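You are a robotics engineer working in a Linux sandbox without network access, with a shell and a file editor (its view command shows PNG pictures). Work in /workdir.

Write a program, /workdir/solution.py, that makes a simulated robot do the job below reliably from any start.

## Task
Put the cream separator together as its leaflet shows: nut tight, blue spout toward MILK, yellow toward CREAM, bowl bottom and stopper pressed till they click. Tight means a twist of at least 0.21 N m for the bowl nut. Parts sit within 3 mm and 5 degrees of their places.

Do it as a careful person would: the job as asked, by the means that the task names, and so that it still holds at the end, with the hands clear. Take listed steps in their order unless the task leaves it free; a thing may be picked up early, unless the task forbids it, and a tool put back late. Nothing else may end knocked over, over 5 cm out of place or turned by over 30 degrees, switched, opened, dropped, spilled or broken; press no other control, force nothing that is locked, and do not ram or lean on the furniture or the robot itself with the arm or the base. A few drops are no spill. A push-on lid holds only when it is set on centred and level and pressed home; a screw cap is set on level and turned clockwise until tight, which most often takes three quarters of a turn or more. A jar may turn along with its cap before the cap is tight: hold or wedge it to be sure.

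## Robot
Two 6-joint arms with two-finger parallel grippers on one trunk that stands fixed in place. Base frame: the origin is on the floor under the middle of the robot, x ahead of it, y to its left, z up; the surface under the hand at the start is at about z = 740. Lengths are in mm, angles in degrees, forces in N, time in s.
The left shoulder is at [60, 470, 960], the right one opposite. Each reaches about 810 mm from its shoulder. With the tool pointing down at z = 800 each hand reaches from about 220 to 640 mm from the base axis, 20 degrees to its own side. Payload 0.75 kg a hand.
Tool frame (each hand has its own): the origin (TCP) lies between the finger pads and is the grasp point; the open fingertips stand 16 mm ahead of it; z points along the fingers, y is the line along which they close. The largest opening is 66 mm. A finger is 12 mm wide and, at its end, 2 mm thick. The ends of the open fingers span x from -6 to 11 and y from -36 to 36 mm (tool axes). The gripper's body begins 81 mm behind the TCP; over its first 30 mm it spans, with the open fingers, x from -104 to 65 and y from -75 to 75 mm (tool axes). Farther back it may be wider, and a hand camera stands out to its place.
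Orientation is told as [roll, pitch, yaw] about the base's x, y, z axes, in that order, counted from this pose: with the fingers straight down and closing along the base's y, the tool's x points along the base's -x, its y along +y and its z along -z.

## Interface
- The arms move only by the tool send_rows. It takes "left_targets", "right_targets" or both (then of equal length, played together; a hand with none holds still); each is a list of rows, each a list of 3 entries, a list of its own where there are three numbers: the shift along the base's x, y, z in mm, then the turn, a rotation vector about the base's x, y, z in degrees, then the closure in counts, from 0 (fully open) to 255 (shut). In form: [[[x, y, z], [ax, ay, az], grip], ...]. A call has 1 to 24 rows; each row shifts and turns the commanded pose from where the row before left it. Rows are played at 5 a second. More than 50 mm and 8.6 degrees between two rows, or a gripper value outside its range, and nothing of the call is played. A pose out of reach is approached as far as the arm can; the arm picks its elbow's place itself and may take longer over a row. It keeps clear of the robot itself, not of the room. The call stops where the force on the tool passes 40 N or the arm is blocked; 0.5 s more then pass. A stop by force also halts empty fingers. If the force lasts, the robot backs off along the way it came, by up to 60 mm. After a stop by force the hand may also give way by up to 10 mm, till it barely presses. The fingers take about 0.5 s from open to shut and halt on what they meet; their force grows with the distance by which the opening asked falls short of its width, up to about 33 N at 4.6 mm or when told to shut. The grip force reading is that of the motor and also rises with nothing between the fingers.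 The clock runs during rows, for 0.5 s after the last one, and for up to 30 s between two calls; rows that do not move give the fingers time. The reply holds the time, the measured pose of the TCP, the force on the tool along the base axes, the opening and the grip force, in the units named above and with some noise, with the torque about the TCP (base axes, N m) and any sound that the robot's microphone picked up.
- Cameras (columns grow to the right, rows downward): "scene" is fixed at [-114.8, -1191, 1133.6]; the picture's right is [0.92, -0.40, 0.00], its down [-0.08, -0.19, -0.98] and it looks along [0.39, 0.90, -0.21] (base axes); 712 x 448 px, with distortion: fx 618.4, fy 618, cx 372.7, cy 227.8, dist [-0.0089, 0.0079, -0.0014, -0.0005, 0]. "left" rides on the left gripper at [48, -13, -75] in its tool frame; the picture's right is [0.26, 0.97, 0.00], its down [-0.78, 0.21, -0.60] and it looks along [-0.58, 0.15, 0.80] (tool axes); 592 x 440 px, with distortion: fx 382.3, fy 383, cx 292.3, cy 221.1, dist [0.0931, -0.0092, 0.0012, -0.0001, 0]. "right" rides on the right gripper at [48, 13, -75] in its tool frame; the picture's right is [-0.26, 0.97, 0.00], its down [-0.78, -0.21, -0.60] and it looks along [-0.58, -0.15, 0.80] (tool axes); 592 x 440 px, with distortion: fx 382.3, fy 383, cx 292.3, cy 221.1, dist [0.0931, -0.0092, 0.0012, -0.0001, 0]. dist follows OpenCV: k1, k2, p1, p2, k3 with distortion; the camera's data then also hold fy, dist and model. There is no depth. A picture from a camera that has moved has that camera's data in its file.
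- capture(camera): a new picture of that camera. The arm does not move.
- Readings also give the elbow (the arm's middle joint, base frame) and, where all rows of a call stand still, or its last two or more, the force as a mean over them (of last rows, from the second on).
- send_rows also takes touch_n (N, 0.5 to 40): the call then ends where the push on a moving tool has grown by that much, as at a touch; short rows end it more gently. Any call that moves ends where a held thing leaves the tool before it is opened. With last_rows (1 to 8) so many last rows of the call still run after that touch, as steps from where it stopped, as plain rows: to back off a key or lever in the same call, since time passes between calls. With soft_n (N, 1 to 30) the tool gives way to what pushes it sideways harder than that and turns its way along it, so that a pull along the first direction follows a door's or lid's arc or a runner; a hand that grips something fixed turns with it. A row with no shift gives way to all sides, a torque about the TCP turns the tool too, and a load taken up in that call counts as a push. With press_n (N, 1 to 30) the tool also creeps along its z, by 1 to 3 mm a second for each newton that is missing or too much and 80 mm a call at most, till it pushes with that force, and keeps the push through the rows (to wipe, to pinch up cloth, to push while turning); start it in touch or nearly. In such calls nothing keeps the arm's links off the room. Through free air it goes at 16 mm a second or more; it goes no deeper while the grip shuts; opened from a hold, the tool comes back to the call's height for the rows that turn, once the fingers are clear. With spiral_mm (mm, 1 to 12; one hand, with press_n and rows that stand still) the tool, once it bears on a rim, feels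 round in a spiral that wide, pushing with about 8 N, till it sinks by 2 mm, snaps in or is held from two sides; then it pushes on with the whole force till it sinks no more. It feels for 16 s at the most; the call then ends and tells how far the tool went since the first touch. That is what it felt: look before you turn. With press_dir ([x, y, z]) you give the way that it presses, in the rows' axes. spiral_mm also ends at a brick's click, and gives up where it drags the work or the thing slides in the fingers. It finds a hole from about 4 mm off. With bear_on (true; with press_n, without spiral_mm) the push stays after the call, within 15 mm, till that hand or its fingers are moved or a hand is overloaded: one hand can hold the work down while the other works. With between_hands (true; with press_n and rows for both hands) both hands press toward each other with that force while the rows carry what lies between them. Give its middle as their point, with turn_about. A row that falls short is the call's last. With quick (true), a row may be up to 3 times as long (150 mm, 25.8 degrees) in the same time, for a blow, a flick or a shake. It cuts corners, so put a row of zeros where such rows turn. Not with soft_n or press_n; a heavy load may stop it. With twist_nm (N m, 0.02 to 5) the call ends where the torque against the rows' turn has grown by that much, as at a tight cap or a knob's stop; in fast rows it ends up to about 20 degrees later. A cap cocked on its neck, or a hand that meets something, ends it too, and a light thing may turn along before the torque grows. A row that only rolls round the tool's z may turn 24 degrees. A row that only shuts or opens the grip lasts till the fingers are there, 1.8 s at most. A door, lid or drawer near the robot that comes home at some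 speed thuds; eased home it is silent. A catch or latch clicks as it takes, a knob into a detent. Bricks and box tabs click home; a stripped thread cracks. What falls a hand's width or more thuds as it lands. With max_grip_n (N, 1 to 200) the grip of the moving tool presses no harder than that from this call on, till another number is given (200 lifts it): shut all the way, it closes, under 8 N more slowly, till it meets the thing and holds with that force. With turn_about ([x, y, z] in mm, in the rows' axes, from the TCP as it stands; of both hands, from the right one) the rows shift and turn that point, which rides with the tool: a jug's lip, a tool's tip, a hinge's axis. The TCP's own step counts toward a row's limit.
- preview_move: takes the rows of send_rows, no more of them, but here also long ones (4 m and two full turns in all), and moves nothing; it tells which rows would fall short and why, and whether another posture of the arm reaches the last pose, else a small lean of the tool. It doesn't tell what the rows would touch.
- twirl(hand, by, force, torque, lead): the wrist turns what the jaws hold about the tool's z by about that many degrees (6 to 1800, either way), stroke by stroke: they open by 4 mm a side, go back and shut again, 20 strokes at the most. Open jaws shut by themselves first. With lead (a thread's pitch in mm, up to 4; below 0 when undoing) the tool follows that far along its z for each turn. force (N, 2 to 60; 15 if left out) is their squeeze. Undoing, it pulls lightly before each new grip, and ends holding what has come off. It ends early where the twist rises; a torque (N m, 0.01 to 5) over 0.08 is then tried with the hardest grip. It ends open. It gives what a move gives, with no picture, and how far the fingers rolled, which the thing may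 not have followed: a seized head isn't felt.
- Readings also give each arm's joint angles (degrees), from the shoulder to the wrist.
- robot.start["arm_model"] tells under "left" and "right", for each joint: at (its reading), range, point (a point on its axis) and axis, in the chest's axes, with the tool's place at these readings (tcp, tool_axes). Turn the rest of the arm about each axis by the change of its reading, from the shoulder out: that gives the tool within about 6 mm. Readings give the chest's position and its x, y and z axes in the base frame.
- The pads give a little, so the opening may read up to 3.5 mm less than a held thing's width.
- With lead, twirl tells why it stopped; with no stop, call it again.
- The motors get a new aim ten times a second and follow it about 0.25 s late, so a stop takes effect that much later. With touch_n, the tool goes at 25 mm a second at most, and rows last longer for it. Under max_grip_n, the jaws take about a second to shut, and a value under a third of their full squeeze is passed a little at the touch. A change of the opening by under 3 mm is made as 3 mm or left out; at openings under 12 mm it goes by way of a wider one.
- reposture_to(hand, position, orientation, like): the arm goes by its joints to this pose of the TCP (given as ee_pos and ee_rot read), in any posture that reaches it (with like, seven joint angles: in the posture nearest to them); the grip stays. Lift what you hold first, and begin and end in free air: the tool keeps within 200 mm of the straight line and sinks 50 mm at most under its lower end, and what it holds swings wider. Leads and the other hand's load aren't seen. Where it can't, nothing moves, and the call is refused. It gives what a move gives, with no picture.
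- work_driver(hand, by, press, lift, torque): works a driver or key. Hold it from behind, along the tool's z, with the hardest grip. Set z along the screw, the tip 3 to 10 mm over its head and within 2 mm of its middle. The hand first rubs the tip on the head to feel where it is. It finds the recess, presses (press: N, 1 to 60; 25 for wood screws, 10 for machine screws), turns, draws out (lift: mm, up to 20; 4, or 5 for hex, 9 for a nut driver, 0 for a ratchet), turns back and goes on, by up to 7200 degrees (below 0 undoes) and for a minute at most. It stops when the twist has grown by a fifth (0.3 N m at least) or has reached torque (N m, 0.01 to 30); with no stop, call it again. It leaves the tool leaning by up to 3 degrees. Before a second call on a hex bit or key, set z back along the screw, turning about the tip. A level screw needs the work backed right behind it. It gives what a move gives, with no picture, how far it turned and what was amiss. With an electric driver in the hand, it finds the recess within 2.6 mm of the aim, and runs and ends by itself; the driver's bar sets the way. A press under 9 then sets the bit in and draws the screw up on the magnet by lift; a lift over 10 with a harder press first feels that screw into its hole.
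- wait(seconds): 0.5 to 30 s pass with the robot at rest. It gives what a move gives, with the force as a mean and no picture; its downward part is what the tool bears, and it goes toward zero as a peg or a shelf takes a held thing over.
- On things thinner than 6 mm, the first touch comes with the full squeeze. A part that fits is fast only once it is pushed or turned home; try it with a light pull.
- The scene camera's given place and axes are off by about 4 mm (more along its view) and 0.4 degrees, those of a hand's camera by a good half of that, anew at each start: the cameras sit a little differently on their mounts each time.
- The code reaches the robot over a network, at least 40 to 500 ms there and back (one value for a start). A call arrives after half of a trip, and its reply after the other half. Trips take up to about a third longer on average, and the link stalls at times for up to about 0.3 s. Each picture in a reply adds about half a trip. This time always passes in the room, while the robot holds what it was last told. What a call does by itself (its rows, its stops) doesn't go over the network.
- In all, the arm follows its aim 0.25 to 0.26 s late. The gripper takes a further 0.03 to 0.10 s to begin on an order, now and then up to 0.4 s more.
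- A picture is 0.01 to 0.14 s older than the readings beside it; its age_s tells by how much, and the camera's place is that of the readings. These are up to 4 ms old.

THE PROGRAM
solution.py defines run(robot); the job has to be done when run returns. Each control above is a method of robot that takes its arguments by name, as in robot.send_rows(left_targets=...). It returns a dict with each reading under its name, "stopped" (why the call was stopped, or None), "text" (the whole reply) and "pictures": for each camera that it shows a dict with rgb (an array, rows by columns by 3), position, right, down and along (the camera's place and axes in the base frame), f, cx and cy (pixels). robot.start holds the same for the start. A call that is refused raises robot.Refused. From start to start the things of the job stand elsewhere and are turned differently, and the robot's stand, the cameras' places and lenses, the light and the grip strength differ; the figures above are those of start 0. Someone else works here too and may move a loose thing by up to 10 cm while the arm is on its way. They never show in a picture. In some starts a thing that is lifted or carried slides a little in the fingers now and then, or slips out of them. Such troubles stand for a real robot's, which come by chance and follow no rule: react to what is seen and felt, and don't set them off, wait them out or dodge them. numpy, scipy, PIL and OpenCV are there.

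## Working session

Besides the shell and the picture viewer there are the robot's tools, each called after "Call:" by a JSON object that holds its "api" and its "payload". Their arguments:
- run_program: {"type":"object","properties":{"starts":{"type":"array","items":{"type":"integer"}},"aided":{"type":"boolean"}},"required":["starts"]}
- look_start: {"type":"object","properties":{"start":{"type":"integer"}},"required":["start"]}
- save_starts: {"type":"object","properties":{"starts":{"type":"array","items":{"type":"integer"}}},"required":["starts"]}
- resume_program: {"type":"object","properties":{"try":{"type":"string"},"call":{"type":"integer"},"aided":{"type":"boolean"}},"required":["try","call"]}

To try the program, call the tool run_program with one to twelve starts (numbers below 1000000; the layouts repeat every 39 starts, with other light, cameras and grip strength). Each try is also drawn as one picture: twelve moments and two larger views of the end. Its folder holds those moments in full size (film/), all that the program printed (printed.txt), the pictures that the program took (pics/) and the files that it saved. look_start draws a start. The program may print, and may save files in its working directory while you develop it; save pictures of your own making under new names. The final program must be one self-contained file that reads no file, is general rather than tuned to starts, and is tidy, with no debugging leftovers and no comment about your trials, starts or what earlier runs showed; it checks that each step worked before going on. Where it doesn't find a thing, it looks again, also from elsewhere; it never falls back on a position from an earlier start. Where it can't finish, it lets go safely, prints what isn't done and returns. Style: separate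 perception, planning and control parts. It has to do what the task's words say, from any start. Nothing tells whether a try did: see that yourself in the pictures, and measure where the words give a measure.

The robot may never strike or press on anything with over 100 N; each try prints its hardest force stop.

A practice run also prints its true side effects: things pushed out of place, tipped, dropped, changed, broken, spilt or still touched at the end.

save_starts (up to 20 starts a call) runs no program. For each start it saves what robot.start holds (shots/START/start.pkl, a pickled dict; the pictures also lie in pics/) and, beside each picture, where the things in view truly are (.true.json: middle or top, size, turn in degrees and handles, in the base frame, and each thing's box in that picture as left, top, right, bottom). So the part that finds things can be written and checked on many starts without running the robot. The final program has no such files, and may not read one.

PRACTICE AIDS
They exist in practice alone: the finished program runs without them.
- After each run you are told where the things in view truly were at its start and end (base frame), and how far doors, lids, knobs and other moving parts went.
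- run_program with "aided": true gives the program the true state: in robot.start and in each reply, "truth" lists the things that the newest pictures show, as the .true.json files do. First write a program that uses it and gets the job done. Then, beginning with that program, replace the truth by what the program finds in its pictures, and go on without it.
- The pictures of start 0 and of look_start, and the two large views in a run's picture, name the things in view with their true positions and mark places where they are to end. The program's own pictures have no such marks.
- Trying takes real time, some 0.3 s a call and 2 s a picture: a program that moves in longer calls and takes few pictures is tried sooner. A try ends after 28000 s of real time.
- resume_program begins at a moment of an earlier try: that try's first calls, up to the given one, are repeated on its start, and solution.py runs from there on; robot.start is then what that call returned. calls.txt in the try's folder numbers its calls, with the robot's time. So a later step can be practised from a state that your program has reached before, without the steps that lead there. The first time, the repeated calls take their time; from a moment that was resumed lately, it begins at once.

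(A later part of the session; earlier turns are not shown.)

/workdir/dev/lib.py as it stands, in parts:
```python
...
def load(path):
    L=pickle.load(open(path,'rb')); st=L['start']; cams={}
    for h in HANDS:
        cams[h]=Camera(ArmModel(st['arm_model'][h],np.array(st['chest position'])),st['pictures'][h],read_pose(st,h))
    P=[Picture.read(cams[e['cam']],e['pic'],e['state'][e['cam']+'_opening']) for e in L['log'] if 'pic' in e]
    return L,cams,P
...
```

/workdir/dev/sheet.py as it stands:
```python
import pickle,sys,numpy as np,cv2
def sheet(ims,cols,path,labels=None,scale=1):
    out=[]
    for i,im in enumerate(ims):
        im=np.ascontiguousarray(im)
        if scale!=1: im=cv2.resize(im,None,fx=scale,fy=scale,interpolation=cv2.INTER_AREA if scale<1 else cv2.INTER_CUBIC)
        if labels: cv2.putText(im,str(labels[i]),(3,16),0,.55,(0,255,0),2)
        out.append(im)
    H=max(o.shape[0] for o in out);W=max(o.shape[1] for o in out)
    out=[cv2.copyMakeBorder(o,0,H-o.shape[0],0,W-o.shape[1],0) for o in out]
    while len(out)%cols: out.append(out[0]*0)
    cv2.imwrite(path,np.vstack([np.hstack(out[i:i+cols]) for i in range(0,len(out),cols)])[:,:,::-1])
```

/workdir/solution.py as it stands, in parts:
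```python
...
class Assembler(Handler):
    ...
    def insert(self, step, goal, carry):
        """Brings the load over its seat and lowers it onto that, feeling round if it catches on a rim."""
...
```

View /workdir/pics/ends.png

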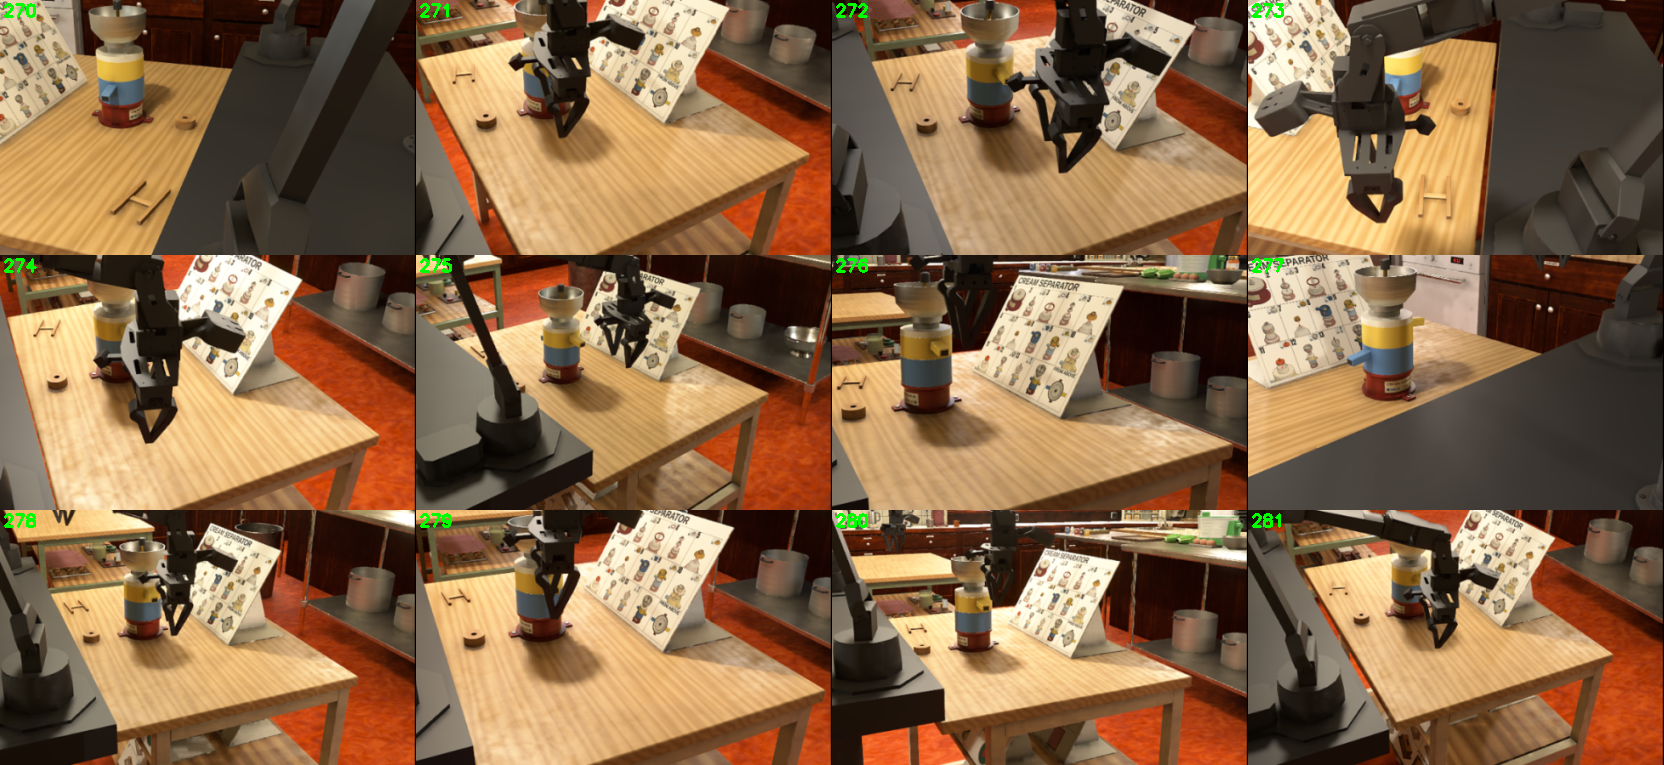

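```bash
cd /workdir; export OMP_NUM_THREADS=1; cat > dev/t93.py <<'EOF'
import sys,glob,json,cv2,numpy as np,os
from sheet import sheet
AX={270:(420,-150),271:(470,-150),272:(420,-50),273:(420,0),274:(420,-50),275:(420,-150),276:(420,-100),277:(420,-100),278:(420,-50),279:(420,-150),280:(420,-100),281:(470,-50)}
def visits(s):
    fs=sorted(glob.glob(f'/workdir/runs/061_start{s}/pics/*_[lr]*.json'),key=lambda f:int(os.path.basename(f).split('_')[0]))
    out=[];last=None
    for f in fs:
        d=json.load(open(f)); R=np.array([d['right'],d['down'],d['along']]); p=np.array(d['position'])
        zs=np.arange(830,960,5.); X=(np.c_[np.tile(AX[s],(len(zs),1)),zs]-p)@R.T
        uv=X[:,:2]/np.maximum(X[:,2:],1)*d['f']+[d['cx'],d['cy']]
        k=np.linalg.norm(uv-[296,160],axis=1).argmin()
        near=30<X[k,2]<235 and np.linalg.norm(uv[k]-[296,160])<75 and np.hypot(*(p[:2]-AX[s]))<150
        if near: last=(f,uv[k],X[k,2])
        elif last: out.append(last); last=None
    return out+([last] if last else [])
if __name__=='__main__':
    ims=[];names=[];N=int(sys.argv[2])
    for s in map(int,sys.argv[3:]):
        V=visits(s); print(s,len(V)); V=V[int(sys.argv[1]):][:N]
        for f,uv,z in V:
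            im=cv2.imread(f[:-4]+'png')[:,:,::-1]; ims.append(cv2.resize(im[0:380,106:486],(150,150),interpolation=cv2.INTER_AREA)[::-1,::-1]); names.append(f'{s} '+os.path.basename(f).split('_')[0])
        for _ in range(N-len(V)): ims.append(np.zeros((150,150,3),np.uint8)); names.append('')
    sheet(ims,N,'/workdir/pics/seats.png',names,1)
EOF
cd dev; python t93.py 0 13 270 271 272 273 274 275 276 277 278 279 280 281
```

```text
270 14
271 11
272 13
273 12
274 13
275 14
276 13
277 13
278 13
279 13
280 12
281 13
```

View /workdir/pics/seats.png

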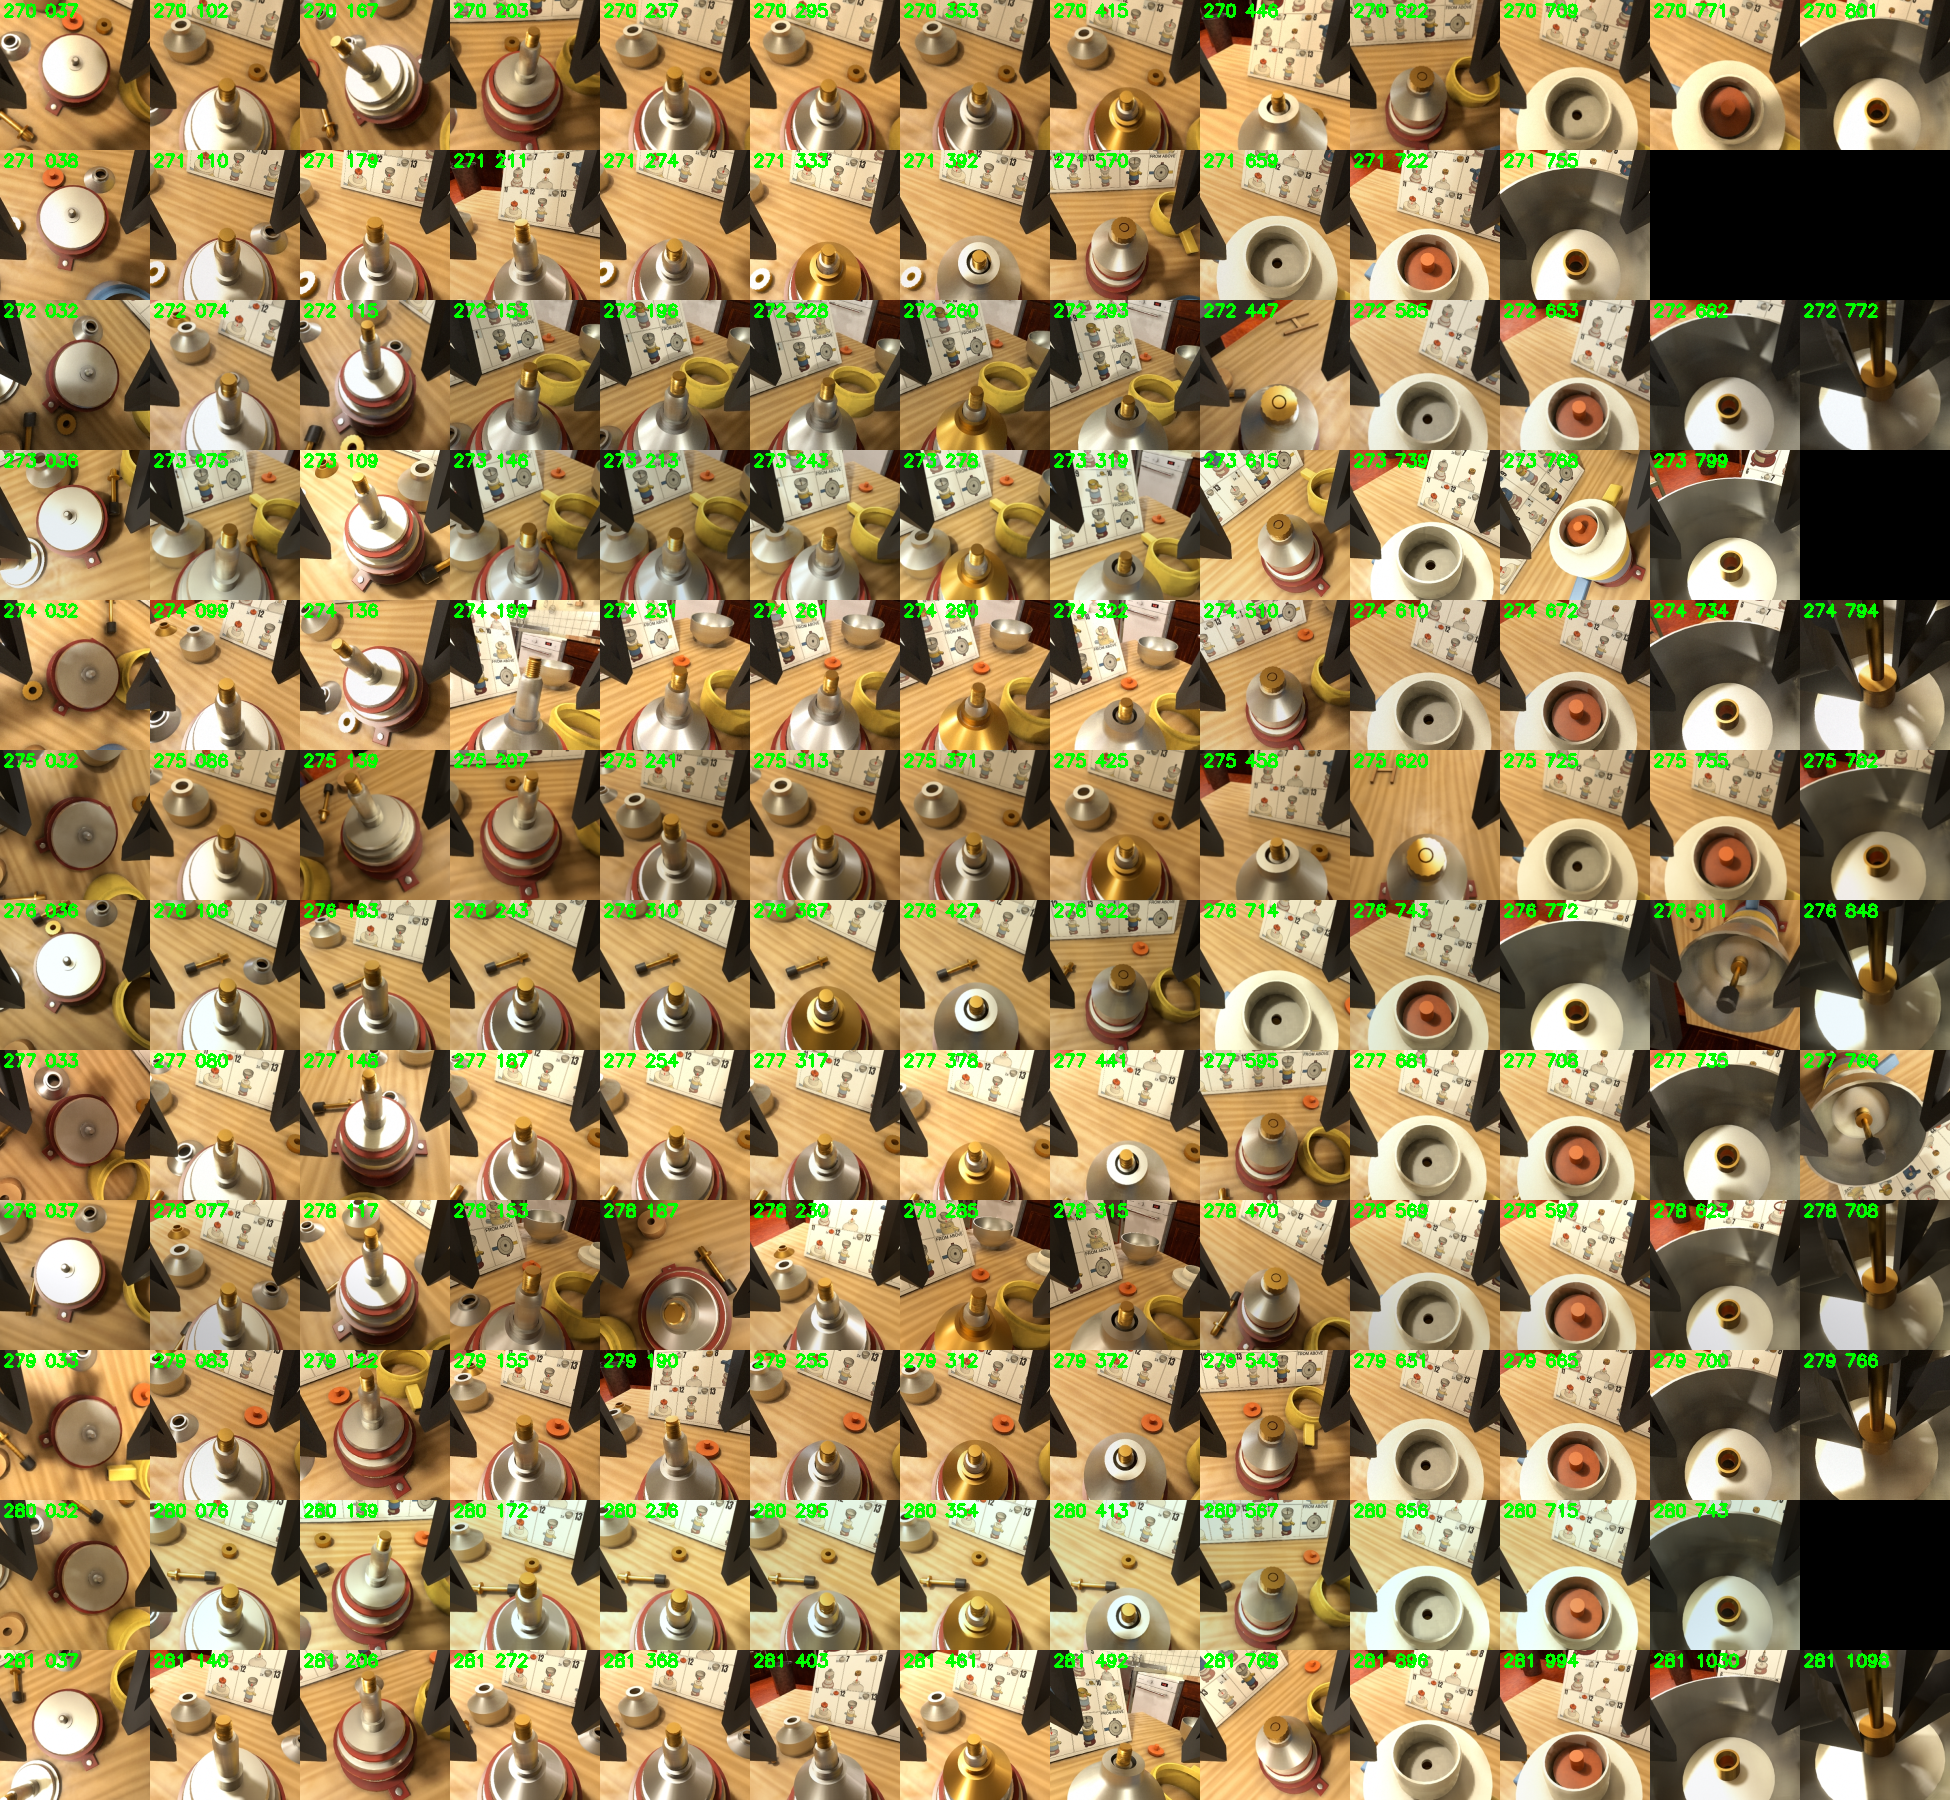

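```bash
cd /workdir; export OMP_NUM_THREADS=1; python - <<'EOF'
import sys,glob,cv2,os
sys.path.insert(0,'dev')
from sheet import sheet
fs=sorted(glob.glob('runs/061_start270/pics/*_[lr]*.png'),key=lambda f:int(os.path.basename(f).split('_')[0]))
fs=[f for f in fs if 128<int(os.path.basename(f).split('_')[0])<204]
print([os.path.basename(f)[:-4] for f in fs])
sheet([cv2.imread(f)[::-1,::-1,::-1] for f in fs][:20],5,'/workdir/pics/ns.png',[os.path.basename(f)[:-4] for f in fs][:20],.55)
EOF
cat runs/061_start*/printed.txt | sed 's/; the commanded.*//; s/the \(left\|right\) arm: stopped in row.*hand): //' | sort | uniq -c | sort -rn; for d in runs/061_start*; do cmp -s $d/solution.py solution.py || echo differs $d; done
```

```text
['129_left', '134_right', '137_right', '144_right', '147_right', '149_right', '151_right', '162_right', '163_right', '165_right', '167_right', '170_right', '172_right', '175_right', '181_right', '184_right', '189_right', '199_right', '203_right']
     12 The separator is put together.
      8 float: the part stands askew in its seat
      1 yellow spout: the part stands askew in its seat
      1 yellow spout: the part isn't where it was
      1 stopper: the part isn't where it was
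      1 second steel disc: the part isn't where it was
      1 second steel disc: the held thing left the tool
      1 rubber ring: the part doesn't show in the hand
      1 rubber ring: the held thing left the tool
      1 milk can: the part stands askew in its seat
      1 float chamber: the part stands askew in its seat
      1 float chamber: the held thing left the tool
      1 brass disc: the part has left the fingers
      1 brass disc: the held thing left the tool
      1 blue spout: the part stands askew in its seat
      1 blue spout: the held thing left the tool
```

View /workdir/pics/ns.png

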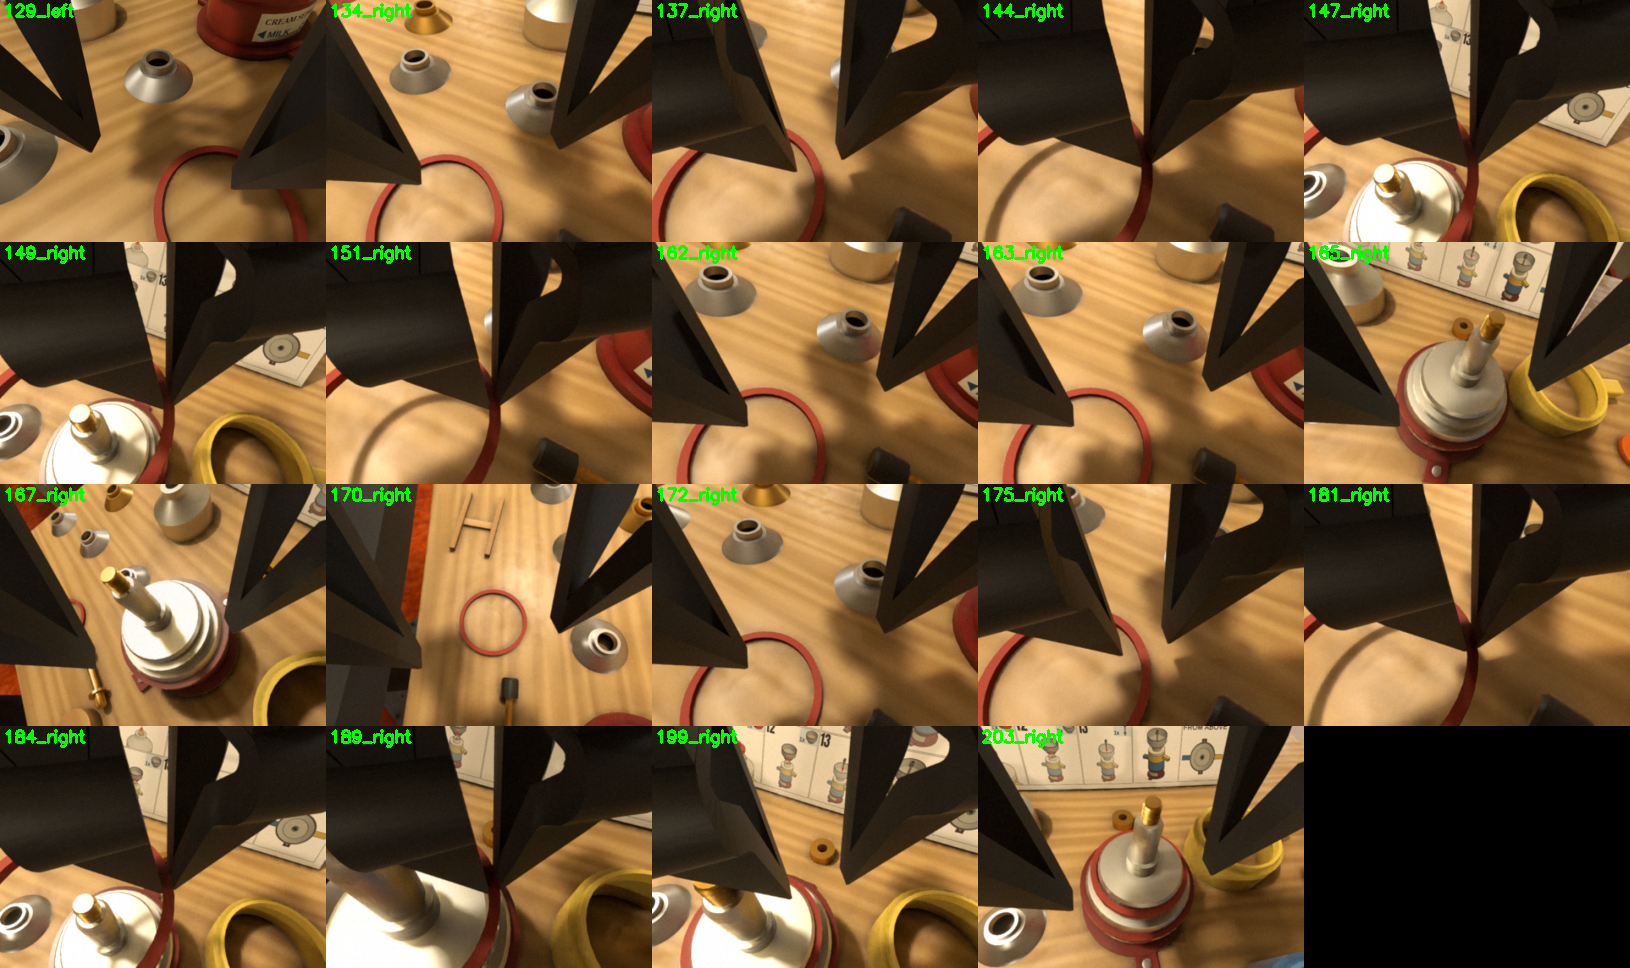

